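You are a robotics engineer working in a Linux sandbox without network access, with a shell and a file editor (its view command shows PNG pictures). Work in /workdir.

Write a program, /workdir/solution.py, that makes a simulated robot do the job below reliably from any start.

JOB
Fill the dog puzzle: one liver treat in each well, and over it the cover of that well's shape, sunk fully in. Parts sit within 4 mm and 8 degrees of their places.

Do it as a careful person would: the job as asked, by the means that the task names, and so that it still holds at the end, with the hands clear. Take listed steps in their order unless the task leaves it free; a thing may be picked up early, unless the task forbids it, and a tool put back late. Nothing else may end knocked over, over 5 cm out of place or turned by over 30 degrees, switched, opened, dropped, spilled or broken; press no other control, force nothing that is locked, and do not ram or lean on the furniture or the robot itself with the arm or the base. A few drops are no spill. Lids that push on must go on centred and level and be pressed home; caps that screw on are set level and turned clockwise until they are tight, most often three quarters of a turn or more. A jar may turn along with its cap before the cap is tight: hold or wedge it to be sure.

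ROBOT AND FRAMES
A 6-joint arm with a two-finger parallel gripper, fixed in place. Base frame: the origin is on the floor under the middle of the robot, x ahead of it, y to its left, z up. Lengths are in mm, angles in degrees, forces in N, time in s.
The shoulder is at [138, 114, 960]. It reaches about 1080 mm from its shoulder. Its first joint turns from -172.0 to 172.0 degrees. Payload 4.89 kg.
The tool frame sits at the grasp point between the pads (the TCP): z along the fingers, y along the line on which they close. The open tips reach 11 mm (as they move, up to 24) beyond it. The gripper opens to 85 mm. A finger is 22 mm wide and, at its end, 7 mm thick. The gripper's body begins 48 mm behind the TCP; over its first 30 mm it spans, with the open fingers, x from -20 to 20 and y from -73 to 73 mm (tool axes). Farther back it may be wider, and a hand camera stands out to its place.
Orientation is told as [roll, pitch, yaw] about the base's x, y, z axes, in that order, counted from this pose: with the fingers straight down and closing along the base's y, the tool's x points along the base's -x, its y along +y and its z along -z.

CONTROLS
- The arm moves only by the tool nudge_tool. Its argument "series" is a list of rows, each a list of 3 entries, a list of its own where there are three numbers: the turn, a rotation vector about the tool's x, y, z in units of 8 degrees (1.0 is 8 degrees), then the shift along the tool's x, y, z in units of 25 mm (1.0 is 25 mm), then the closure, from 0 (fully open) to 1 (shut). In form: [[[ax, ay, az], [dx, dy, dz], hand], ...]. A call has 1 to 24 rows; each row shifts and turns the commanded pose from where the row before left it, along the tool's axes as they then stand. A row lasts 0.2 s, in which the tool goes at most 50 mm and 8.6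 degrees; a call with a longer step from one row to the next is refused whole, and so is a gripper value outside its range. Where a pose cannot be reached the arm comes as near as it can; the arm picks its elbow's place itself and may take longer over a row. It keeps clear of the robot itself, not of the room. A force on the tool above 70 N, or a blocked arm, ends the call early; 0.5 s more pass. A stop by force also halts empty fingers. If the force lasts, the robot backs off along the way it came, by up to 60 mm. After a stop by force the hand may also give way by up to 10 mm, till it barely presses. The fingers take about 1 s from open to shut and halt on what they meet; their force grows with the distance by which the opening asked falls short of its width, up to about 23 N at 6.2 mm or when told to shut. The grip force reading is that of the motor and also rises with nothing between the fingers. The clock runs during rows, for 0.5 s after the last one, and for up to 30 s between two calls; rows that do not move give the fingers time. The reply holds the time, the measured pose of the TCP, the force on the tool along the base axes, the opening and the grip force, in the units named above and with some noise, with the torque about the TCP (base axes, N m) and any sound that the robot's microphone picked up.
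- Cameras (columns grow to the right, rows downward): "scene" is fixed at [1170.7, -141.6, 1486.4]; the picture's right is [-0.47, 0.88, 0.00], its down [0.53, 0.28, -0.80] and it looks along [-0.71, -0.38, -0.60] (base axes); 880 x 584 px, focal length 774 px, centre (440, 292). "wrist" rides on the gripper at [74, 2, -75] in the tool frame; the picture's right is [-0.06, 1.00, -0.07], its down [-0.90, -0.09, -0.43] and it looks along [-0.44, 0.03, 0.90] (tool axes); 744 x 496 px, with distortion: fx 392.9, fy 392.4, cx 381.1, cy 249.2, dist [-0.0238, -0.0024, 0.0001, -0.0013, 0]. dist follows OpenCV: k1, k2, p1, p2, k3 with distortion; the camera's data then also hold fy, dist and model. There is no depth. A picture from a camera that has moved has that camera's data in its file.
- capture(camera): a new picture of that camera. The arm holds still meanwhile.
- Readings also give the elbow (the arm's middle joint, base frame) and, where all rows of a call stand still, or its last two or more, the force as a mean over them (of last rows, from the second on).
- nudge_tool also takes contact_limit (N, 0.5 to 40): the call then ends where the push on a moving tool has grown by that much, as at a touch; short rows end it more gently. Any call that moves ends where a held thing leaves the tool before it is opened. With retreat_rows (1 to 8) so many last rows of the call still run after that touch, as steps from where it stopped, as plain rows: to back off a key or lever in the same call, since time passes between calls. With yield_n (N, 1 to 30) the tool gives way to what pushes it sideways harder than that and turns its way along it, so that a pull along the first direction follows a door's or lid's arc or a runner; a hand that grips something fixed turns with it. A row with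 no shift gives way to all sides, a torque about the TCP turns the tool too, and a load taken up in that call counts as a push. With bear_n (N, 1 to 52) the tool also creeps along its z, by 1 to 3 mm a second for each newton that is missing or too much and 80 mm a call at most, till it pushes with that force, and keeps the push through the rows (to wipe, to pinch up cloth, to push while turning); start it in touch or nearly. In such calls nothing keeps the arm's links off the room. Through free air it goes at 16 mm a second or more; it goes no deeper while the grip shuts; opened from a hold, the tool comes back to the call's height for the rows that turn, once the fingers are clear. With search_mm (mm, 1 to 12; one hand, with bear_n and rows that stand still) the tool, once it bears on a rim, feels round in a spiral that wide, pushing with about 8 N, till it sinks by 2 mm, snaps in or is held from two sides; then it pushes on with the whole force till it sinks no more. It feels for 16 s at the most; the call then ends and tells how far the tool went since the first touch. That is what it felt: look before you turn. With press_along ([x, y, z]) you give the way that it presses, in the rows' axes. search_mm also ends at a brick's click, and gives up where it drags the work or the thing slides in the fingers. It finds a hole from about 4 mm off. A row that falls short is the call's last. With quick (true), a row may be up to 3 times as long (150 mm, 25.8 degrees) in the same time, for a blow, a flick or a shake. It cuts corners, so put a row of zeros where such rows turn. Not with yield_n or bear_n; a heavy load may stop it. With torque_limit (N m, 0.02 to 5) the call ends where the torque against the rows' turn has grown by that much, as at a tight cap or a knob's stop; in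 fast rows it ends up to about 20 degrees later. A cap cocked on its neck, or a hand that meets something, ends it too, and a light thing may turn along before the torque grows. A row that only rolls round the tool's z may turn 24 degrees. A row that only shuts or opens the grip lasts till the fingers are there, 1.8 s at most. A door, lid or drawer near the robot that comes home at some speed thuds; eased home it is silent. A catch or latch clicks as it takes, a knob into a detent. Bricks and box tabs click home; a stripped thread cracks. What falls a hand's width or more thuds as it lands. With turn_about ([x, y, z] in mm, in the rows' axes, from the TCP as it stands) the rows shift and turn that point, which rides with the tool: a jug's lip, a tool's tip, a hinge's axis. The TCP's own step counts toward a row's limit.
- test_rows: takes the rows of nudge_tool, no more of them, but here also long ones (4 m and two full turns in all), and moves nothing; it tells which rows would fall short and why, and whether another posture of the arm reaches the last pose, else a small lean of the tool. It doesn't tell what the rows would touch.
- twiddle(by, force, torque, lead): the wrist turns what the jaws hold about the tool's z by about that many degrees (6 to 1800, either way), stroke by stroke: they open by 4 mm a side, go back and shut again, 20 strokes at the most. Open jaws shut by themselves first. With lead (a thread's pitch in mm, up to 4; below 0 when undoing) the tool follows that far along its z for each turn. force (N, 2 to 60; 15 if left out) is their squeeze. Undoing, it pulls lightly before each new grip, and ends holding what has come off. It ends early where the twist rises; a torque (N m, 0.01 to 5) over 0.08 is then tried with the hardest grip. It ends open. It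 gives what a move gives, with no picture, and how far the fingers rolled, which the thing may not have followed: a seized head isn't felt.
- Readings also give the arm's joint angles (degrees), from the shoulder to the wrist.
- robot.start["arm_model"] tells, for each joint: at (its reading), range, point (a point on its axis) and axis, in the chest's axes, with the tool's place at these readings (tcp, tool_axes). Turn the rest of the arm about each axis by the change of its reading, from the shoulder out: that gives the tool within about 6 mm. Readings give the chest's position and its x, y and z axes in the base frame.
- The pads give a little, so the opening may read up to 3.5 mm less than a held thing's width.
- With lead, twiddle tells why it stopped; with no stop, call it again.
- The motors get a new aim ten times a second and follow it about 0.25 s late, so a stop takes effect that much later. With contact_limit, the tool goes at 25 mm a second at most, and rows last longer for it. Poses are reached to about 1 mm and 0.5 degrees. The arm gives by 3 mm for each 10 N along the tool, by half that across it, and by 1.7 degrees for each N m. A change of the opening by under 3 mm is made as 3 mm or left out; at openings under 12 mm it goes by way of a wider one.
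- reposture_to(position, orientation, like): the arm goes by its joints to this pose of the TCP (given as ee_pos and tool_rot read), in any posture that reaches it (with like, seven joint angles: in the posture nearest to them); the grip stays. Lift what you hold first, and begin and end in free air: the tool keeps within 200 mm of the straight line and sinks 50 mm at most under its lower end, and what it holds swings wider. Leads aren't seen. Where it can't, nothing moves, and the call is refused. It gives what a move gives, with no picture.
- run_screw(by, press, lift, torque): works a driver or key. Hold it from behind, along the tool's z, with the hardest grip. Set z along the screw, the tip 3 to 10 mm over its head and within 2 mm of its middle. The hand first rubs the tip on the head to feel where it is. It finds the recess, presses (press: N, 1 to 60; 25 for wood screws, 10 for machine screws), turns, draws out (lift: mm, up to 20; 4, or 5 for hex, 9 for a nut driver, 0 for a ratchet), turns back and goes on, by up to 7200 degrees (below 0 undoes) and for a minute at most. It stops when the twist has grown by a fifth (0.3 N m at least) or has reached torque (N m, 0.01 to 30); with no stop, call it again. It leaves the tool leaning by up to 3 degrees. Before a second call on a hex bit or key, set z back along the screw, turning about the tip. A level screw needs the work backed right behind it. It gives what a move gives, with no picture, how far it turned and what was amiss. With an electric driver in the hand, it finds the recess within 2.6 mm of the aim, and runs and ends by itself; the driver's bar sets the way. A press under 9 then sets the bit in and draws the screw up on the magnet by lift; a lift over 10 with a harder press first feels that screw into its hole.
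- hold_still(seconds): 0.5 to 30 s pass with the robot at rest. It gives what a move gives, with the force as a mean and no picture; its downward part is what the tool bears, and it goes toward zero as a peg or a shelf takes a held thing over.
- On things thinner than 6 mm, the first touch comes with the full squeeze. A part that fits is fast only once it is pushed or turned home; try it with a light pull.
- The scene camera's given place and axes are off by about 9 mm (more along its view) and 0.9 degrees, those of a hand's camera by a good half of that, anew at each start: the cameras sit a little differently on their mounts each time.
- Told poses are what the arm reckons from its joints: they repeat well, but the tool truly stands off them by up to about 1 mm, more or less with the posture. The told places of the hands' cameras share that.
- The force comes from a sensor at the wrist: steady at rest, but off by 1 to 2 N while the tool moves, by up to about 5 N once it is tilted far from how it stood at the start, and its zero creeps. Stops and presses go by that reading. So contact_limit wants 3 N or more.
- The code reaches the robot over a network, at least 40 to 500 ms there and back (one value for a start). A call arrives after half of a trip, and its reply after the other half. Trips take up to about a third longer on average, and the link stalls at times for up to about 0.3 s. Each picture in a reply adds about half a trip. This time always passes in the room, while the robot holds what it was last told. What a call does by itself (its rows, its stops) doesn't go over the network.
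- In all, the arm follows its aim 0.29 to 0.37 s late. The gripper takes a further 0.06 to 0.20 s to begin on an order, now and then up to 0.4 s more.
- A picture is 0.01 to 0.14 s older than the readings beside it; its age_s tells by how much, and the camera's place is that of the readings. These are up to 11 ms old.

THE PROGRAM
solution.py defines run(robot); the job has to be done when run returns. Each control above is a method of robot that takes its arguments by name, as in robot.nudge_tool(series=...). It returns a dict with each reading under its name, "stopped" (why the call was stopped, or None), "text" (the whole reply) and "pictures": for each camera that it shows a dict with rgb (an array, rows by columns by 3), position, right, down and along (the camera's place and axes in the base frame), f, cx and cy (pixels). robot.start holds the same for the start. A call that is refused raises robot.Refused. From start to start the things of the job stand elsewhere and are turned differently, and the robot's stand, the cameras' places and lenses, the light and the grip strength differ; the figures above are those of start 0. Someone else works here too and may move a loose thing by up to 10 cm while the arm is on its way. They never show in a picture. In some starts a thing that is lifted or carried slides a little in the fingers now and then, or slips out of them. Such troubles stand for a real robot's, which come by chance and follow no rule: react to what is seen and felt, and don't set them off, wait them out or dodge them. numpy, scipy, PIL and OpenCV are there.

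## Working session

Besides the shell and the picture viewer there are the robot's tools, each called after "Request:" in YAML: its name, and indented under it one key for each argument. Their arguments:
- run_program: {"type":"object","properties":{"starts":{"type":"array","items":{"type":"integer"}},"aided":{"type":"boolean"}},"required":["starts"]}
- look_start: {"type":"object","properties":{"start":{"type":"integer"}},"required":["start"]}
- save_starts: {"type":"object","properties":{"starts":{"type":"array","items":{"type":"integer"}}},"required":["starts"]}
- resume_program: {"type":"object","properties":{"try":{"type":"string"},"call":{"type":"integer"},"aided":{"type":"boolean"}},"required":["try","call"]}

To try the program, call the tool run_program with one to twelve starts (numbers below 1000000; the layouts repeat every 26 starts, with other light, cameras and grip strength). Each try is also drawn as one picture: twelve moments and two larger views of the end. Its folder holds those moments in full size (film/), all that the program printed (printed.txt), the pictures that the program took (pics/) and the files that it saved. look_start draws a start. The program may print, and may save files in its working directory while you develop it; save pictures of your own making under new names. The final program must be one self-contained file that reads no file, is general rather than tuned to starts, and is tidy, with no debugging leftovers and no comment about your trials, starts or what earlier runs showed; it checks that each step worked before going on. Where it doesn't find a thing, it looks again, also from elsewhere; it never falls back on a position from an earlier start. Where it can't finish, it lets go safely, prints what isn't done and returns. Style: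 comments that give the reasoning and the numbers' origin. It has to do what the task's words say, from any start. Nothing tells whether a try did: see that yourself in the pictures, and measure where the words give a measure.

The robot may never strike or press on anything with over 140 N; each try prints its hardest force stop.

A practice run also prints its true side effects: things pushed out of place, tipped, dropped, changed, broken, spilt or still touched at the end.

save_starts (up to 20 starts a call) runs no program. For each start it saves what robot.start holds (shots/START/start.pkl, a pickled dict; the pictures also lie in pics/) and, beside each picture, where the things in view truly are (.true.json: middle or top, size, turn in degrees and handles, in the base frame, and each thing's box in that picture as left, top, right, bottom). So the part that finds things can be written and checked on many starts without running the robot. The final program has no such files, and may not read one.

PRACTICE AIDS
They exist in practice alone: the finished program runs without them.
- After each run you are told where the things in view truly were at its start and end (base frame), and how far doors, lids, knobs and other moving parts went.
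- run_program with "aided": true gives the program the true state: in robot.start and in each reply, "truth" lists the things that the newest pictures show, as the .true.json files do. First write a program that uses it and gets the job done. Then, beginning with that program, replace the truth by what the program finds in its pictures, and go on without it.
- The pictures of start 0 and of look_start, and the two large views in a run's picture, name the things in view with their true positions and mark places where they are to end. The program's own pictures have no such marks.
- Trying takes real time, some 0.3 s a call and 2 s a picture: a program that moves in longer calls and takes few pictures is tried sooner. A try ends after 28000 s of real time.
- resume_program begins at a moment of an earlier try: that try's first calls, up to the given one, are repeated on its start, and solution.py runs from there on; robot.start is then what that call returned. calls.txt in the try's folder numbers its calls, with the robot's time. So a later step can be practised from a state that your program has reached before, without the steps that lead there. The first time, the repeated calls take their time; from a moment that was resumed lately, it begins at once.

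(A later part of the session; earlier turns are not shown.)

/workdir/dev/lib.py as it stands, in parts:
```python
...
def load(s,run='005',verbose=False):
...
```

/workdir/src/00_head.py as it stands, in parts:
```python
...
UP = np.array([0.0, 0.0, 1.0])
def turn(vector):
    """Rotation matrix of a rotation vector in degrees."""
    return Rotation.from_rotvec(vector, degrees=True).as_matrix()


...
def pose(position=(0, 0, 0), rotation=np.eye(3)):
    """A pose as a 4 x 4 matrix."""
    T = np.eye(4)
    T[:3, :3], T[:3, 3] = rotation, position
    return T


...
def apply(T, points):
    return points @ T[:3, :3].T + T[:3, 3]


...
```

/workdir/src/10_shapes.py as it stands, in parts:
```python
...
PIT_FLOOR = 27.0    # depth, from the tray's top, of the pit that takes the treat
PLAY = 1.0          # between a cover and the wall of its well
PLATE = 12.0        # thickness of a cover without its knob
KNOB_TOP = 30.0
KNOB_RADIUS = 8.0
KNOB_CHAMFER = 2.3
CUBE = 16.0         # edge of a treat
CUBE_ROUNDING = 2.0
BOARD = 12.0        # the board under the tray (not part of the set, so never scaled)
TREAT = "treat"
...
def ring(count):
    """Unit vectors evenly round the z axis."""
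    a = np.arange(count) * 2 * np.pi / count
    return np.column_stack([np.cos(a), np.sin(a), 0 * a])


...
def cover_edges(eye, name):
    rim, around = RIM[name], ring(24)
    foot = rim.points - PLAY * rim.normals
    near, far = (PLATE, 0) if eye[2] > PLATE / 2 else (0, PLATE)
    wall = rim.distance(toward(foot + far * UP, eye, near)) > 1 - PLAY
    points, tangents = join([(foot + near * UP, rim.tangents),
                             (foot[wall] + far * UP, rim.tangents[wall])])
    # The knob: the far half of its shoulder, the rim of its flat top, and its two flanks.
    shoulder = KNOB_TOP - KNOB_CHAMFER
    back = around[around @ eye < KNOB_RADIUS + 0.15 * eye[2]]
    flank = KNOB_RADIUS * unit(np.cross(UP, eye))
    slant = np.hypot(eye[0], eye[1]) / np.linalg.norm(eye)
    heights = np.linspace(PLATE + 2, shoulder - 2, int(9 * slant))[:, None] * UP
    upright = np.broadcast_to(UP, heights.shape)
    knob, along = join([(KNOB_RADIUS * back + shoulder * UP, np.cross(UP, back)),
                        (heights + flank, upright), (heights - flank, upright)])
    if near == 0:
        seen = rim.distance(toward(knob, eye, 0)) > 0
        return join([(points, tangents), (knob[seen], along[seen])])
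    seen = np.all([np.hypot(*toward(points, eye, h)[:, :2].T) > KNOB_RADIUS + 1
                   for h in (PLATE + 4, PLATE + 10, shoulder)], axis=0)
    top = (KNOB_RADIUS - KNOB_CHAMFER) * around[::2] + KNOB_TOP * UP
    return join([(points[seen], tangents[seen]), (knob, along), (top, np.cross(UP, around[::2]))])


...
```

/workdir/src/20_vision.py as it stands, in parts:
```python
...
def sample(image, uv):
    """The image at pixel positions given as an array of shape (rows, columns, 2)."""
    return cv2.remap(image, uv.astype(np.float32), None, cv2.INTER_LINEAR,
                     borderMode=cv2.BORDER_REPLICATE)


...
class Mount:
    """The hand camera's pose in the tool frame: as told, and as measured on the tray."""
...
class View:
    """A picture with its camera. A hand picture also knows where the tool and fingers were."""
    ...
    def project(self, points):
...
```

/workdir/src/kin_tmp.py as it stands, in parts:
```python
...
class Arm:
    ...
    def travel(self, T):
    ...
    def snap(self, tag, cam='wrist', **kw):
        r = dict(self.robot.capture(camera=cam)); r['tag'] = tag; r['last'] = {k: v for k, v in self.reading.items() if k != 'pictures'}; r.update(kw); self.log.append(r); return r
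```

View /workdir/pics/a.png

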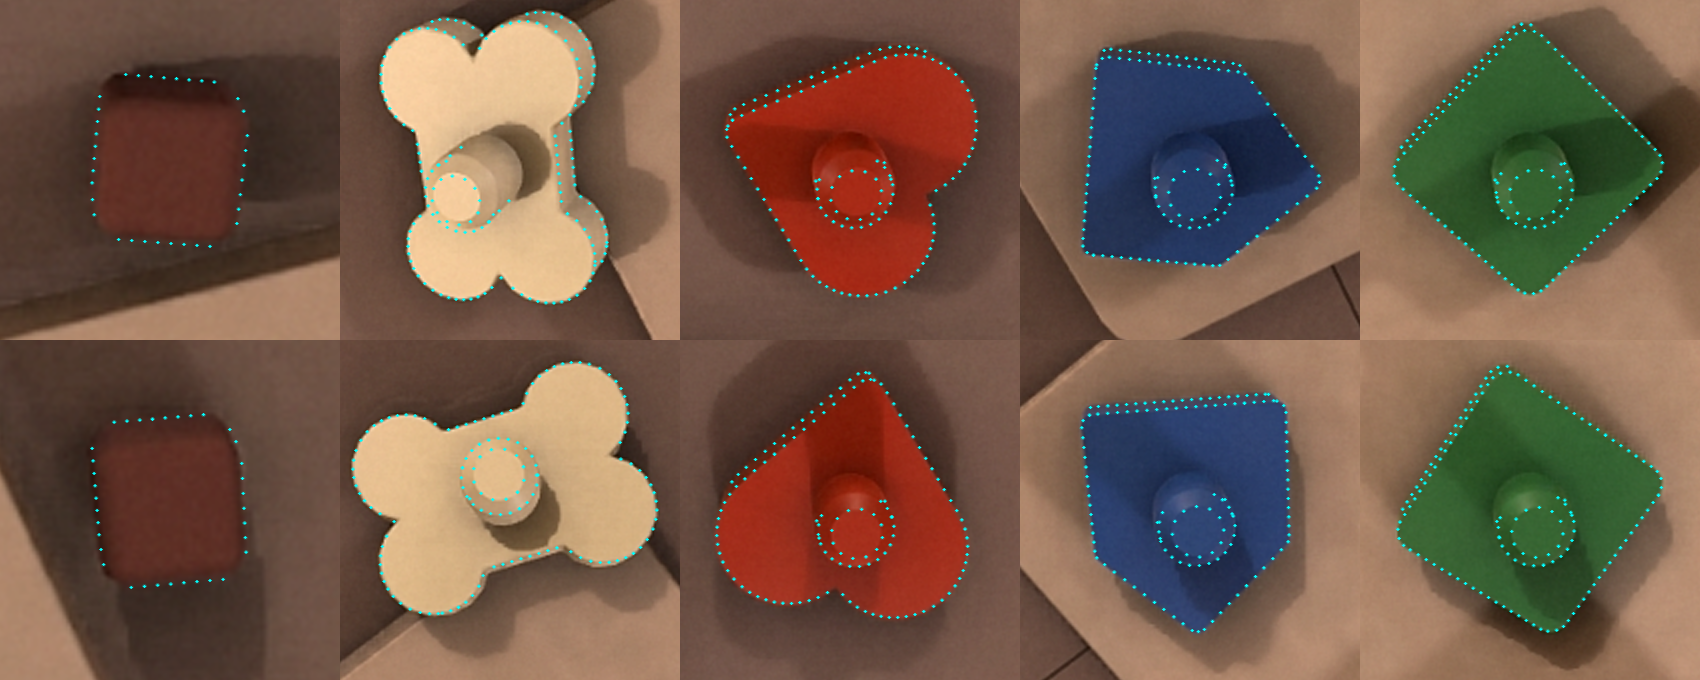

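```bash
cd /workdir/dev && python3 - <<'EOF'
s=open('../src/10_shapes.py').read()
s=s.replace("PLAY = 1.0  ","PLAY = 1.15 ").replace("KNOB_RADIUS = 8.0","KNOB_RADIUS = 7.5").replace("KNOB_CHAMFER = 2.3","KNOB_CHAMFER = 2.5")
s=s.replace("""    # The knob: the far half of its shoulder, the rim of its flat top, and its two flanks.
""","""    # The knob: the far half of its shoulder, the near half of its root, its flanks, its flat top.
""").replace("""    flank = KNOB""","""    front = around[around @ eye > KNOB_RADIUS + 0.15 * eye[2]]
    flank = KNOB""").replace("""np.cross(UP, back)),
""","""np.cross(UP, back)),
                        (KNOB_RADIUS * front + PLATE * UP, np.cross(UP, front)),
""")
open('../src/10_shapes.py','w').write(s)
s=open('t_dims.py').read()
import re
s=re.sub(r"for n,vals,tr in .*","for n,vals,tr in [('PLATE',(11,11.5,12,12.5),0),('PLAY',(1,1.1,1.2,1.3),0),('KNOB_RADIUS',(7,7.25,7.5,7.75),0),('KNOB_TOP',(29,30,31),0),('KNOB_CHAMFER',(2,2.25,2.5,2.75),0),('CUBE',(15,15.25,15.5,15.75),1),('CUBE_ROUNDING',(1.5,2,2.5,3),1)]:",s)
open('t_dims.py','w').write(s)
EOF
python3 t_dims.py
cat > t_prop.py <<'EOF'
from lib import *
# colours of the parts, relative to the picture's own white-ish reference
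for s in range(1,13):
    told,true,P,sc,out=pickle.load(open(f'fit{s}.pkl','rb')); m=Mount(told); m.true=true; txt=''
    for kind,T,pics in out[5:]:
        v=View(pics[0],m); pts=apply(T,sc*((ring(12)*13+12*UP) if kind!=TREAT else ring(12)*3+16*UP))
        c=np.median(sample(pics[0]['rgb'],v.project(pts)[None])[0],0); h=cv2.cvtColor(c[None,None].astype(np.float32)/255,cv2.COLOR_RGB2HSV)[0,0]
        txt+=f' {kind[:3]} {h[0]:3.0f} {h[1]:.2f} {h[2]:.2f}|'
    print(s,txt)
EOF
python3 t_prop.py
```

```text
PLATE (11, 11.5, 12, 12.5) [71.3 72.9 73.4 72.9]
PLAY (1, 1.1, 1.2, 1.3) [71.3 72.8 72.8 71.1]
KNOB_RADIUS (7, 7.25, 7.5, 7.75) [67.  70.1 72.9 73.4]
KNOB_TOP (29, 30, 31) [73.9 73.4 71.8]
KNOB_CHAMFER (2, 2.25, 2.5, 2.75) [71.7 72.7 73.9 74.6]
CUBE (15, 15.25, 15.5, 15.75) [70.3 80.6 84.9 81.2]
CUBE_ROUNDING (1.5, 2, 2.5, 3) [78.7 85.  85.1 79.6]
[('tre', 1.0, 0.4), ('tre', 0.9, 0.2), ('tre', 1.2, 0.2), ('bon', -4.2, 12.7), ('hea', -10.6, 0.1), ('hou', 0.2, 0.6), ('squ', -11.0, 0.4), ('rou', -5.1, 16.9), ('hex', -10.6, 0.3), ('tre', 1.0, 0.2), ('tre', -11.1, 0.4), ('tre', -10.5, 0.3), ('bon', -3.0, 25.6), ('hea', -11.1, 0.2), ('hou', 0.4, 0.2), ('squ', 0.6, 0.3), ('rou', 0.4, 0.5), ('hex', 0.4, 0.4), ('tre', -11.2, 0.4), ('tre', 1.2, 0.5), ('tre', 1.7, 0.4), ('bon', -3.3, 16.7), ('hea', 1.3, 0.1), ('hou', -11.9, 0.3), ('squ', 0.3, 0.5), ('rou', 0.3, 0.4), ('hex', -11.6, 0.4)]
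1  tre  23 0.66 0.24| bon  36 0.40 0.52| hea 358 0.74 0.40| hou 207 0.63 0.23| squ 101 0.64 0.23| rou  35 0.74 0.45| hex 288 0.46 0.23|
2  tre  14 0.63 0.29| bon  36 0.42 0.52| hea   8 0.89 0.37| hou 217 0.60 0.27| squ 113 0.49 0.20| rou  42 0.90 0.50| hex 295 0.50 0.23|
3  tre  12 0.60 0.27| bon  33 0.36 0.62| hea   8 0.86 0.41| hou 221 0.60 0.25| squ 114 0.51 0.23| rou  41 0.85 0.46| hex 292 0.50 0.25|
4  tre  24 0.74 0.29| bon  34 0.40 0.55| hea   7 0.86 0.37| hou 219 0.58 0.28| squ 111 0.54 0.25| rou  39 0.81 0.50| hex 294 0.48 0.25|
5  tre  14 0.55 0.24| bon  47 0.29 0.43| hea 354 0.79 0.32| hou 209 0.78 0.24| squ 115 0.52 0.22| rou  43 0.83 0.46| hex 265 0.58 0.26|
6  tre  19 0.65 0.28| bon  28 0.43 0.61| hea 360 0.83 0.49| hou 215 0.62 0.29| squ  95 0.38 0.27| rou  36 0.85 0.73| hex 290 0.55 0.29|
7  tre  16 0.49 0.29| bon  52 0.30 0.55| hea  13 0.82 0.37| hou 218 0.61 0.31| squ 123 0.43 0.28| rou  51 0.86 0.57| hex 281 0.45 0.29|
8  tre  25 0.70 0.33| bon  43 0.37 0.65| hea   7 0.81 0.43| hou 216 0.60 0.28| squ 115 0.52 0.30| rou  46 0.90 0.53| hex 289 0.45 0.28|
9  tre  19 0.65 0.20| bon  26 0.31 0.53| hea   0 0.62 0.35| hou 218 0.57 0.25| squ 109 0.48 0.20| rou  35 0.62 0.46| hex 285 0.47 0.23|
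10  tre   9 0.61 0.38| bon  33 0.36 0.72| hea   3 0.79 0.43| hou 214 0.53 0.35| squ 105 0.48 0.25| rou  40 0.86 0.64| hex 289 0.47 0.30|
11  tre  14 0.66 0.30| bon  31 0.40 0.53| hea   2 0.76 0.39| hou 213 0.47 0.21| squ 101 0.58 0.23| rou  38 0.83 0.57| hex 300 0.42 0.25|
12  tre  27 0.67 0.26| bon  45 0.23 0.59| hea 355 0.62 0.37| hou 211 0.60 0.25| squ 115 0.37 0.27| rou  44 0.73 0.52| hex 270 0.44 0.30|
```

```bash
cd /workdir; sed -i 's/^KNOB_RADIUS = 7.5/KNOB_RADIUS = 7.65/; s/^KNOB_CHAMFER = 2.5/KNOB_CHAMFER = 2.65/; s/^CUBE = 16.0 /CUBE = 15.5 /; s/^CUBE_ROUNDING = 2.0/CUBE_ROUNDING = 2.25/' src/10_shapes.py
cat src/00_head.py src/kin_tmp.py | sed 's/^        print(.go.*//' > solution.py; cat >> solution.py <<'EOF'
import pickle
def run(robot):
    a=Arm(robot); f=open('ctl.txt','w')
    def rows(tag,series,**kw):
        a.reading=r=robot.nudge_tool(series=series,**kw); print(tag,r['clock'],r['ee_pos'],r['tool_rot'],r['ft_force'],r['opening'],r['gripper_force'],r['stopped'],[k for k in r if k not in robot.start],file=f); return r
    Z=lambda h=0:[[0,0,0],[0,0,0],h]
    S=lambda x,y,z,h=0:[[0,0,0],[x/25,y/25,z/25],h]
    D=lambda p,yaw=0:pose(p,turn(UP*yaw)@np.diag([-1.,1,-1]))
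    a.travel(D([580,-490,860])); print(a.reading['ee_pos'],file=f)
    for i in range(3): rows('zero',[Z()])
    for d in (.3,.3,.3,-.3,-.3,-.3,1,-1): rows(f'y{d}',[S(0,d,0)])
    for d in (30,-30): rows(f'y{d}',[S(0,d,0)]); rows('zero',[Z()])
    for h in (.5,.7,.75,.8): rows(f'h{h}',[Z(h)])
    rows('dn',[S(0,0,45,.8)])
    r=rows('touch',[S(0,0,2,.8)]*16,contact_limit=4); print(r['text'],file=f)
    rows('zero',[Z(.8)]*2); rows('up1',[S(0,0,-1,.8)]);rows('up1',[S(0,0,-1,.8)]);rows('up1',[S(0,0,-1,.8)])
    rows('up',[S(0,0,-30,.8)]*2)
    a.closure=.65
    for p,yaw,z in(([505,-432],-54,761+9+24),([727,-447],-54,761+15.5+24)):
        a.travel(D([*p,880],yaw)); a.travel(D([*p,z+10],yaw)); a.travel(D([*p,z-1],yaw))
        rows('shut',[Z(1)]); rows('lift',[S(0,0,-20,1)]*3); a.snap('held'); a.snap('held','scene')
        rows('dn',[S(0,0,25,1)]*2); rows('touch',[S(0,0,2,1)]*8,contact_limit=4); rows('open',[Z(.65)]); rows('up',[S(0,0,-30,.65)]*3)
    pickle.dump(a.log,open('log.pkl','wb')); f.close()
EOF
```

```text
(no output)
```

Request:
run_program:
  starts: [0]
  aided: true

```text
start 0: the program ran to its end; ended at 71 s after 49 calls; force stops 0; side effects: none; picture: runs/006_start0/film.png
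truly, at the start (base frame, mm): dog puzzle middle [459.0, -620.0, 791.0], turned -176.0 degrees; liver treat middle [733.0, -516.0, 770.0], turned 49.0 degrees; liver treat middle [402.0, -485.0, 782.0], turned -93.0 degrees; liver treat middle [659.0, -642.0, 782.0], turned -118.0 degrees; liver treat middle [506.0, -432.0, 770.0], turned -144.0 degrees; liver treat middle [210.0, -562.0, 770.0], turned -70.0 degrees; liver treat middle [381.0, -510.0, 782.0], turned -36.0 degrees; bone cover middle [279.0, -395.0, 777.0], turned 47.0 degrees; heart cover middle [643.0, -405.0, 777.0], turned 94.0 degrees; house cover middle [462.0, -753.0, 777.0], turned -176.0 degrees; square cover middle [695.0, -730.0, 785.0], turned 96.0 degrees; round cover middle [247.0, -631.0, 790.0], turned -27.0 degrees; hexagon cover middle [727.0, -447.0, 777.0], turned 24.0 degrees
truly, at the end (base frame, mm): dog puzzle middle [459.0, -620.0, 791.0], turned -176.0 degrees; liver treat middle [733.0, -516.0, 770.0], turned 49.0 degrees; liver treat middle [402.0, -485.0, 782.0], turned -93.0 degrees; liver treat middle [659.0, -642.0, 782.0], turned -118.0 degrees; liver treat middle [506.0, -432.0, 770.0], turned -144.0 degrees; liver treat middle [381.0, -510.0, 782.0], turned -36.0 degrees; bone cover middle [279.0, -395.0, 777.0], turned 47.0 degrees; heart cover middle [643.0, -405.0, 777.0], turned 94.0 degrees; house cover middle [462.0, -753.0, 777.0], turned -176.0 degrees; square cover middle [695.0, -730.0, 785.0], turned 96.0 degrees; hexagon cover middle [728.0, -447.0, 777.0], turned 24.0 degrees; glass water bottle middle [853.0, -706.0, 925.0], turned -106.0 degrees; treat board middle [467.0, -585.0, 767.0], turned 180.0 degrees; wire bail middle [853.0, -706.0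, 1082.0], turned to 0.0 degrees (shut 0.0, open 115.0); bottle stopper middle [853.0, -706.0, 1087.0], turned -106.0 degrees; pine cone middle [991.0, -751.0, 800.0], turned -84.0 degrees
truly, parts that move: wire bail turns from 0 (shut) to 115 (open) degrees: 0 at the start, 0 to 0 on the way, 0 at the end
```

```bash
cd /workdir; d=$(ls -d runs/*_start0 | tail -1); cat $d/ctl.txt | sed "s/, *'joints allow[^]]*\]/]/; s/\[\"joints allow[^]]*\]//"; python3 -c "
import cv2,glob,numpy as np
cv2.imwrite('pics/a.png',np.hstack([cv2.imread(f) for f in sorted(glob.glob('$d/pics/*wrist.png'))[1:]]))"
```

```text
[580.2, -490.2, 859.7]
zero 4.1 [580.2, -489.5, 860.0] [0.0, 0.0, -0.1] [-0.3, -0.2, 0.4] 85.1 0.0 None ['mean force', "joints allow a turn about the tool's z of"]
zero 5.2 [580.2, -489.5, 860.0] [0.0, 0.0, -0.1] [-0.2, -0.4, 0.3] 85.1 0.0 None ['mean force', "joints allow a turn about the tool's z of"]
zero 6.5 [580.2, -489.5, 860.0] [0.0, 0.0, -0.1] [-0.6, 0.0, 0.3] 85.1 0.1 None ['mean force', "joints allow a turn about the tool's z of"]
y0.3 7.7 [580.2, -489.5, 860.0] [0.0, 0.0, -0.1] [-0.1, -0.3, 0.4] 85.1 0.1 None 
y0.3 8.9 [580.2, -489.5, 860.0] [0.0, 0.0, -0.1] [-0.3, -0.3, 0.3] 85.1 0.0 None 
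y0.3 10.1 [580.2, -489.5, 860.0] [0.0, 0.0, -0.1] [0.1, -0.4, 0.5] 85.1 0.1 None 
y-0.3 11.3 [580.2, -489.5, 860.0] [0.0, 0.0, -0.1] [-0.1, -0.3, 0.5] 85.1 0.2 None 
y-0.3 12.5 [580.2, -489.5, 860.0] [0.0, 0.0, -0.1] [-0.1, -0.3, 0.0] 85.1 0.1 None 
y-0.3 13.7 [580.2, -489.5, 860.0] [0.0, 0.0, -0.1] [-0.3, -0.5, 0.3] 85.1 0.1 None 
y1 14.9 [580.2, -489.5, 860.0] [0.0, 0.0, -0.1] [-0.2, 0.0, 0.5] 85.1 0.0 None 
y-1 16.1 [580.2, -489.5, 860.0] [0.0, 0.0, -0.1] [-0.3, -0.5, 0.4] 85.1 0.1 None 
y30 17.2 [580.2, -459.6, 860.7] [-0.1, -0.1, -0.1] [0.2, -0.5, 0.2] 85.1 0.0 None 
zero 18.5 [580.2, -459.5, 860.2] [0.0, 0.0, -0.1] [-0.4, -0.8, 0.5] 85.1 0.0 None ['mean force', "joints allow a turn about the tool's z of"]
y-30 19.7 [580.5, -489.5, 860.3] [0.1, 0.0, 0.0] [0.2, -0.2, -0.4] 85.1 0.1 None 
zero 20.9 [580.4, -489.3, 860.3] [0.0, 0.0, -0.1] [0.3, 0.0, -0.4] 85.1 0.1 None ['mean force', "joints allow a turn about the tool's z of"]
h0.5 22.7 [580.4, -489.3, 860.3] [0.0, 0.0, -0.1] [0.2, -0.1, -0.3] 43.2 0.2 None ['mean force', "joints allow a turn about the tool's z of"]
h0.7 24.3 [580.4, -489.3, 860.3] [0.0, 0.0, -0.1] [0.2, 0.0, -0.5] 26.1 0.0 None ['mean force', "joints allow a turn about the tool's z of"]
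h0.75 25.7 [580.4, -489.3, 860.3] [0.0, 0.0, -0.1] [0.1, 0.3, -0.1] 20.8 0.1 None ['mean force', "joints allow a turn about the tool's z of"]
h0.8 27.5 [580.4, -489.3, 860.3] [0.0, 0.0, -0.1] [0.1, 0.1, -0.3] 16.8 0.2 None ['mean force', "joints allow a turn about the tool's z of"]
dn 28.7 [580.6, -489.7, 815.3] [0.0, 0.0, -0.1] [0.1, -0.4, 0.3] 16.8 0.0 None 
touch 31.8 [580.6, -489.7, 797.0] [0.0, 0.0, -0.1] [0.1, -0.9, 1.2] 16.8 0.1 stopped in row 11: the force on the tool changed by as much as was asked; the commanded pose now lies on the row's line, as far along as the tool got 
clock: 31.8
ee_pos: [580.6, -489.7, 797.0]
tool_rot: [0.0, 0.0, -0.1]
ft_force: [0.1, -0.9, 1.2]
torque: [0.09, 0.0, 0.01]
opening: 16.8
gripper_force: 0.1
joint angles: [-54.1, 42.6, 0.0, 84.1, 126.6, 90.0, -54.0]
elbow: [233.9, -228.9, 1273.0]
joints allow a turn about the tool's z of: [230.0, -120.0]
chest position: [-0.0, -0.0, 960.1]
chest axes: [[1.0, 0.0, 0.0], [0.0, 1.0, 0.0], [0.0, 0.0, 1.0]]
stopped in row 11: the force on the tool changed by as much as was asked; the commanded pose now lies on the row's line, as far along as the tool got
zero 33.2 [580.7, -489.7, 797.0] [0.0, -0.1, -0.1] [0.2, -0.6, 0.7] 16.8 0.1 None ['mean force', "joints allow a turn about the tool's z of"]
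up1 34.5 [580.5, -489.9, 798.1] [0.0, 0.0, -0.1] [-0.2, -0.8, 0.4] 16.8 0.0 None 
up1 35.6 [580.6, -489.8, 799.1] [0.0, 0.0, -0.1] [-0.3, -0.7, 0.3] 16.8 0.1 None 
up1 36.9 [580.6, -489.5, 800.0] [0.0, 0.0, -0.1] [0.1, -0.6, 0.5] 16.8 0.0 None 
up 38.3 [580.5, -489.4, 860.0] [0.0, -0.1, -0.1] [0.2, -0.5, 0.2] 16.8 0.1 None 
shut 44.9 [504.8, -431.6, 793.6] [0.4, 0.2, -54.3] [0.4, -0.7, 1.1] 14.5 23.0 None ['mean force', "joints allow a turn about the tool's z of"]
lift 46.5 [504.5, -431.3, 852.9] [0.3, 0.2, -54.3] [-0.1, -0.1, -0.4] 14.5 23.4 None 
dn 49.0 [505.0, -431.8, 802.6] [0.3, 0.2, -54.3] [-0.2, -0.7, 0.2] 14.5 23.0 None 
touch 51.4 [505.0, -432.1, 793.6] [0.3, 0.2, -54.3] [0.5, -0.3, 0.5] 14.5 22.9 stopped in row 7: the force on the tool changed by as much as was asked; the commanded pose now lies on the row's line, as far along as the tool got 
open 53.0 [505.1, -431.6, 793.5] [0.4, 0.2, -54.3] [1.4, 1.8, 0.4] 29.0 0.0 None ['mean force', "joints allow a turn about the tool's z of"]
up 54.6 [504.5, -431.7, 883.4] [0.3, 0.1, -54.3] [0.0, 0.0, 0.0] 29.7 0.2 None 
shut 61.3 [727.5, -447.0, 800.3] [-0.1, 0.0, -54.3] [0.1, -0.5, 0.0] 16.8 22.2 None ['mean force', "joints allow a turn about the tool's z of"]
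lift 62.9 [727.4, -447.1, 860.3] [-0.1, 0.0, -54.3] [0.2, -0.7, -0.1] 16.8 22.9 None 
dn 65.5 [727.5, -446.9, 809.8] [-0.1, 0.0, -54.3] [-0.1, -0.9, -0.1] 16.8 22.5 None 
touch 67.9 [728.0, -447.4, 800.2] [-0.1, 0.0, -54.3] [0.3, -0.2, 0.4] 16.8 22.8 stopped in row 8: the force on the tool changed by as much as was asked; the commanded pose now lies on the row's line, as far along as the tool got 
open 69.5 [728.0, -447.5, 800.2] [-0.1, 0.0, -54.3] [0.4, -0.1, 0.3] 30.0 0.1 None ['mean force', "joints allow a turn about the tool's z of"]
up 71.1 [726.9, -447.4, 890.1] [-0.1, -0.1, -54.3] [0.0, -0.2, -0.2] 30.0 0.0 None 
```

View /workdir/pics/a.png

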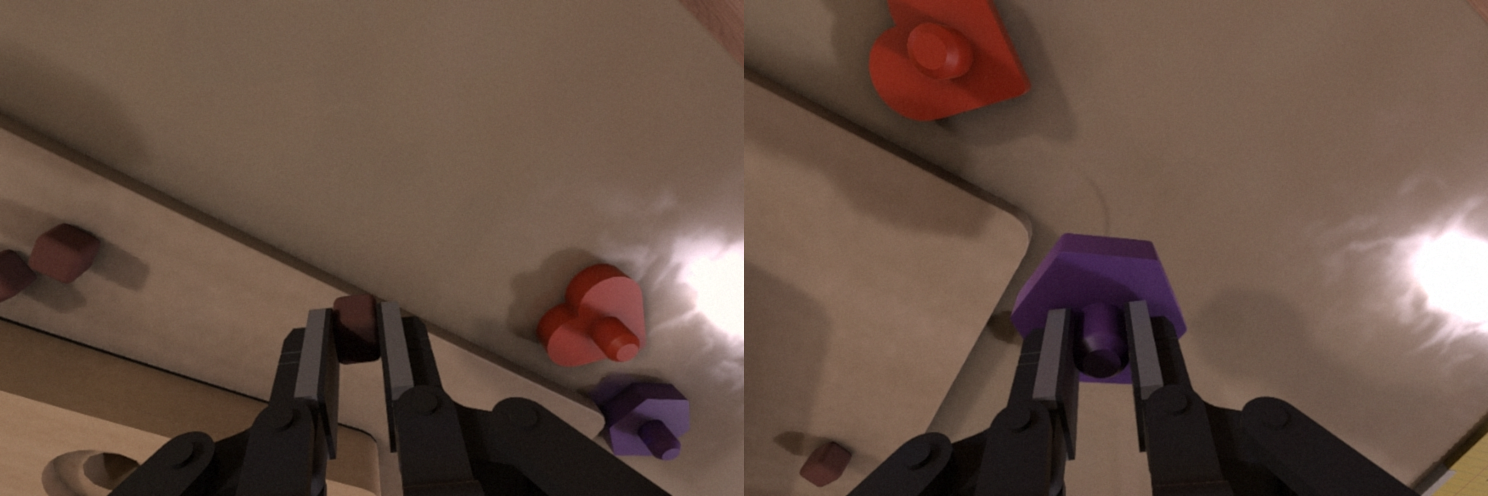

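```bash
cd /workdir && ls -la . src dev runs | head -100 && cat src/00_head.py src/10_shapes.py
```

```text
.:
total 48
drwxr-xr-x  8 agent agent 4096 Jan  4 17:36 .
drwxr-xr-x 22 root  root  4096 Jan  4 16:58 ..
drwxr-xr-x  2 agent agent 4096 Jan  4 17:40 dev
-rw-r--r--  1 agent agent 1766 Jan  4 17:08 motion0.py
drwxr-xr-x  2 agent agent 4096 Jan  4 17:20 pics
drwxr-xr-x 17 agent agent 4096 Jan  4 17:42 runs
drwxr-xr-x 35 agent agent 4096 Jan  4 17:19 shots
-rw-r--r--  1 agent agent 6748 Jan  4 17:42 solution.py
drwxr-xr-x  2 agent agent 4096 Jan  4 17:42 src
drwxr-xr-x  3 agent agent 4096 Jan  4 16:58 start0

dev:
total 311612
drwxr-xr-x 2 agent agent     4096 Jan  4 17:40 .
drwxr-xr-x 8 agent agent     4096 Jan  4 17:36 ..
-rw-r--r-- 1 agent agent 26583731 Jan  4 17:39 fit1.pkl
-rw-r--r-- 1 agent agent 26583731 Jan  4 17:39 fit10.pkl
-rw-r--r-- 1 agent agent 26583731 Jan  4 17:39 fit11.pkl
-rw-r--r-- 1 agent agent 26583731 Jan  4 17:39 fit12.pkl
-rw-r--r-- 1 agent agent 26583731 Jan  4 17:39 fit2.pkl
-rw-r--r-- 1 agent agent 26583731 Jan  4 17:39 fit3.pkl
-rw-r--r-- 1 agent agent 26583731 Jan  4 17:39 fit4.pkl
-rw-r--r-- 1 agent agent 26583731 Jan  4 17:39 fit5.pkl
-rw-r--r-- 1 agent agent 26583731 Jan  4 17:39 fit6.pkl
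-rw-r--r-- 1 agent agent 26583731 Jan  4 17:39 fit7.pkl
-rw-r--r-- 1 agent agent 26583731 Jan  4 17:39 fit8.pkl
-rw-r--r-- 1 agent agent 26583731 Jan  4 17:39 fit9.pkl
-rw-r--r-- 1 agent agent     1451 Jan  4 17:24 geo0.py
-rw-r--r-- 1 agent agent     5082 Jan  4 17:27 geo1.py
-rw-r--r-- 1 agent agent     2075 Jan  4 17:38 lib.py
-rw-r--r-- 1 agent agent     1245 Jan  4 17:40 t_dims.py
-rw-r--r-- 1 agent agent     1645 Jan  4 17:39 t_parts.py
-rw-r--r-- 1 agent agent      571 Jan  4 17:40 t_prop.py
-rw-r--r-- 1 agent agent      516 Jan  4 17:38 t_scene.py
-rw-r--r-- 1 agent agent      424 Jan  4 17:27 x0.npy

runs:
total 68
drwxr-xr-x 17 agent agent 4096 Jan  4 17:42 .
drwxr-xr-x  8 agent agent 4096 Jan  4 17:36 ..
drwxr-xr-x  3 agent agent 4096 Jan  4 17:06 002_start1
drwxr-xr-x  4 agent agent 4096 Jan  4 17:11 003_start0
drwxr-xr-x  4 agent agent 4096 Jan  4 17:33 005_start1
drwxr-xr-x  4 agent agent 4096 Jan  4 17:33 005_start10
drwxr-xr-x  4 agent agent 4096 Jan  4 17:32 005_start11
drwxr-xr-x  4 agent agent 4096 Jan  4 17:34 005_start12
drwxr-xr-x  4 agent agent 4096 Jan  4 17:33 005_start2
drwxr-xr-x  4 agent agent 4096 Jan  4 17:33 005_start3
drwxr-xr-x  4 agent agent 4096 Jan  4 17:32 005_start4
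drwxr-xr-x  4 agent agent 4096 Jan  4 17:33 005_start5
drwxr-xr-x  4 agent agent 4096 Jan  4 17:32 005_start6
drwxr-xr-x  4 agent agent 4096 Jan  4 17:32 005_start7
drwxr-xr-x  4 agent agent 4096 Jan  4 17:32 005_start8
drwxr-xr-x  4 agent agent 4096 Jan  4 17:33 005_start9
drwxr-xr-x  4 agent agent 4096 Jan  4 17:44 006_start0

src:
total 44
drwxr-xr-x 2 agent agent  4096 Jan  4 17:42 .
drwxr-xr-x 8 agent agent  4096 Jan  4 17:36 ..
-rw-r--r-- 1 agent agent  1267 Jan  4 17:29 00_head.py
-rw-r--r-- 1 agent agent  8183 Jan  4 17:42 10_shapes.py
-rw-r--r-- 1 agent agent 13477 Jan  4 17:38 20_vision.py
-rw-r--r-- 1 agent agent  4191 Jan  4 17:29 kin_tmp.py
"""Fill the dog puzzle: a liver treat in each well, then the matching cover over it."""
import cv2
import numpy as np
from scipy.spatial.transform import Rotation

UP = np.array([0.0, 0.0, 1.0])


def turn(vector):
    """Rotation matrix of a rotation vector in degrees."""
    return Rotation.from_rotvec(vector, degrees=True).as_matrix()


def turn_of(matrix):
    """Rotation vector, in degrees, of a rotation matrix."""
    return Rotation.from_matrix(matrix).as_rotvec(degrees=True)


def unit(v):
    return v / (np.linalg.norm(v, axis=-1, keepdims=True) + 1e-12)


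def angle(a, b):
    return np.degrees(np.arccos(np.clip(np.sum(unit(a) * unit(b), axis=-1), -1, 1)))


def pose(position=(0, 0, 0), rotation=np.eye(3)):
    """A pose as a 4 x 4 matrix."""
    T = np.eye(4)
    T[:3, :3], T[:3, 3] = rotation, position
    return T


def yawed(degrees):
    return pose(rotation=turn(UP * degrees))


def shifted(T, by):
    return pose(by) @ T


def inverse(T):
    return pose(-T[:3, :3].T @ T[:3, 3], T[:3, :3].T)


def apply(T, points):
    return points @ T[:3, :3].T + T[:3, 3]


def gap(A, B):
    """Distance and angle between two poses."""
    return (np.linalg.norm(A[:3, 3] - B[:3, 3]),
            np.linalg.norm(turn_of(A[:3, :3].T @ B[:3, :3])))


# ----------------------------------------------------------------------------------------------
# The toy. Its measures were taken from close-up pictures and hold for a tray of 240 x 160 mm;
# the whole set comes a few percent larger or smaller, which the program measures as its scale.
# Outlines are signed distances (negative inside), about the middle of a well's pit.
# ----------------------------------------------------------------------------------------------
TRAY_HALF = np.array([120.0, 80.0])
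TRAY_HEIGHT = 33.0
RECESS = 7.8        # depth of the shaped step on which a cover rests
PIT_FLOOR = 27.0    # depth, from the tray's top, of the pit that takes the treat
PLAY = 1.15         # between a cover and the wall of its well
PLATE = 12.0        # thickness of a cover without its knob
KNOB_TOP = 30.0
KNOB_RADIUS = 7.65
KNOB_CHAMFER = 2.65
CUBE = 15.5         # edge of a treat
CUBE_ROUNDING = 2.25
BOARD = 12.0        # the board under the tray (not part of the set, so never scaled)

TREAT = "treat"
# The covers in the leaflet's order, with the middle of each well in the tray's frame.
WELLS = {"house": (75, 37), "heart": (0, 37), "bone": (-75, 37),
         "hexagon": (75, -37), "round": (0, -37), "square": (-75, -37)}
# The turn after which a shape looks the same (for the disc: the step in which turns are tried).
PERIOD = {"house": 360, "heart": 360, "bone": 180, "hexagon": 60, "round": 15, "square": 90,
          TREAT: 90}


def polygon(x, y, corners):
    corners = np.array(corners, float)
    distance, inside = np.inf, True
    for a, b in zip(corners, np.roll(corners, -1, 0)):
        e, u, v = b - a, x - a[0], y - a[1]
        t = np.clip((u * e[0] + v * e[1]) / (e @ e), 0, 1)
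        distance = np.minimum(distance, np.hypot(u - t * e[0], v - t * e[1]))
        inside = inside & (e[0] * v > e[1] * u)
    return np.where(inside, -distance, distance)


def ring(count):
    """Unit vectors evenly round the z axis."""
    a = np.arange(count) * 2 * np.pi / count
    return np.column_stack([np.cos(a), np.sin(a), 0 * a])


def rounded_box(x, y, half_x, half_y, radius):
    u, v = abs(x) - half_x + radius, abs(y) - half_y + radius
    return np.hypot(np.maximum(u, 0), np.maximum(v, 0)) + np.minimum(np.maximum(u, v), 0) - radius


def heart(x, y):
    """Each half is the hull of a lobe and the rounded tip."""
    lobe, lobe_radius, tip, tip_radius = np.array([11.9, 7.9]), 16.6, np.array([0, -23.5]), 4.8
    length, e = np.linalg.norm(tip - lobe), unit(tip - lobe)
    slope = (lobe_radius - tip_radius) / length
    x, y = abs(x) - lobe[0], y - lobe[1]
    u, v = x * e[0] + y * e[1], abs(x * e[1] - y * e[0])
    t = np.clip(u - v * slope / np.sqrt(1 - slope ** 2), 0, length)
    return np.hypot(u - t, v) - lobe_radius + slope * t


class Outline:
    """A flat shape: a table of its signed distance, and points along its rim."""

    def __init__(self, distance, half=48.0, cell=0.25, spacing=2.0):
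        self.half, self.cell = half, cell
        axis = np.arange(-half, half + cell, cell)
        self.table = distance(*np.meshgrid(axis, axis))
        contours = cv2.findContours((self.table < 0).astype(np.uint8), cv2.RETR_EXTERNAL,
                                    cv2.CHAIN_APPROX_NONE)[0]
        x, y = axis[contours[0][::round(spacing / cell), 0]].T
        self.normals = unit(np.column_stack([distance(x + 0.01, y) - distance(x - 0.01, y),
                                             distance(x, y + 0.01) - distance(x, y - 0.01), 0 * x]))
        self.points = np.column_stack([x, y, 0 * x]) - self.normals * distance(x, y)[:, None]
        self.tangents = np.cross(UP, self.normals)

    def distance(self, points):
        near = np.clip(points[..., :2], -self.half, self.half)
        i = np.rint((near + self.half) / self.cell).astype(int)
        return self.table[i[..., 1], i[..., 0]] + abs(points[..., :2] - near).max(-1)


RIM = {
    "house": Outline(lambda x, y: polygon(x, y, [(-18.5, -18.5), (18.5, -18.5), (18.5, 7.9),
                                                 (0, 25.4), (-18.5, 7.9)]) - 3.7),
    "heart": Outline(heart),
    "bone": Outline(lambda x, y: np.minimum(np.hypot(abs(x) - 19, abs(y) - 10.5) - 12.5,
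                                            rounded_box(x, y, 19, 16.7, 0))),
    "hexagon": Outline(lambda x, y: polygon(x, y, 23.3 * ring(6)[:, :2]) - 4.4),
    "round": Outline(lambda x, y: np.hypot(x, y) - 25.6),
    "square": Outline(lambda x, y: rounded_box(x, y, 22.7, 22.7, 5.6)),
}
PIT = Outline(lambda x, y: polygon(x, y, 13.6 * ring(12)[:, :2]))
TRAY = Outline(lambda x, y: rounded_box(x, y, *TRAY_HALF, 16), half=160, cell=1.0, spacing=5.0)


def toward(points, eye, height):
    """Where the lines of sight from the points to the eye pass the given height."""
    return points + (eye - points) * ((height - points[:, 2:]) / (eye[2] - points[:, 2:] + 1e-9))


def join(pieces):
    return tuple(np.concatenate(column) for column in zip(*pieces))


# The three functions below give the edges that an eye sees of a thing, as points and tangents.
# The eye and the edges are in the thing's frame. That of the tray lies in its top face; those
# of a cover and a treat lie in the middle of their undersides.
def tray_edges(eye, covered=()):
    pieces = [(TRAY.points, TRAY.tangents)]
    for name, (x, y) in WELLS.items():
        if name not in covered:
            rim, middle = RIM[name], np.array([x, y, 0])
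            pit = PIT.points - RECESS * UP
            seen = rim.distance(toward(pit, eye - middle, 0)) < -1
            pieces += [(rim.points + middle, rim.tangents), (pit[seen] + middle, PIT.tangents[seen])]
    return join(pieces)


def cover_edges(eye, name):
    rim, around = RIM[name], ring(24)
    foot = rim.points - PLAY * rim.normals
    near, far = (PLATE, 0) if eye[2] > PLATE / 2 else (0, PLATE)
    wall = rim.distance(toward(foot + far * UP, eye, near)) > 1 - PLAY
    points, tangents = join([(foot + near * UP, rim.tangents),
                             (foot[wall] + far * UP, rim.tangents[wall])])
    # The knob: the far half of its shoulder, the near half of its root, its flanks, its flat top.
    shoulder = KNOB_TOP - KNOB_CHAMFER
    back = around[around @ eye < KNOB_RADIUS + 0.15 * eye[2]]
    front = around[around @ eye > KNOB_RADIUS + 0.15 * eye[2]]
    flank = KNOB_RADIUS * unit(np.cross(UP, eye))
    slant = np.hypot(eye[0], eye[1]) / np.linalg.norm(eye)
    heights = np.linspace(PLATE + 2, shoulder - 2, int(9 * slant))[:, None] * UP
    upright = np.broadcast_to(UP, heights.shape)
    knob, along = join([(KNOB_RADIUS * back + shoulder * UP, np.cross(UP, back)),
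                        (KNOB_RADIUS * front + PLATE * UP, np.cross(UP, front)),
                        (heights + flank, upright), (heights - flank, upright)])
    if near == 0:
        seen = rim.distance(toward(knob, eye, 0)) > 0
        return join([(points, tangents), (knob[seen], along[seen])])
    seen = np.all([np.hypot(*toward(points, eye, h)[:, :2].T) > KNOB_RADIUS + 1
                   for h in (PLATE + 4, PLATE + 10, shoulder)], axis=0)
    top = (KNOB_RADIUS - KNOB_CHAMFER) * around[::2] + KNOB_TOP * UP
    return join([(points[seen], tangents[seen]), (knob, along), (top, np.cross(UP, around[::2]))])


def treat_edges(eye):
    """The silhouette of a rounded cube: each edge between a seen face and an unseen one."""
    core, middle = CUBE / 2 - CUBE_ROUNDING, CUBE / 2 * UP
    eye, pieces = eye - middle, []
    for k in range(3):
        along, u, v = np.roll(np.eye(3), k, axis=0)
        for a, b in ((u, v), (u, -v), (-u, v), (-u, -v)):
            da, db = eye @ a - CUBE / 2, eye @ b - CUBE / 2
            if da * db < 0:
                slant = np.hypot(da, db) / np.linalg.norm(eye)
                count = round(8 * slant)
                steps = ((np.arange(count) + 0.5) / max(count, 1) * 2 - 1)[:, None] * core
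                line = middle + core * (a + b) + CUBE_ROUNDING * unit(a * abs(db) + b * abs(da))
                pieces.append((line + steps * along, np.tile(along, (count, 1))))
    return join(pieces)


def edges_of(kind):
    return treat_edges if kind == TREAT else lambda eye: cover_edges(eye, kind)
```

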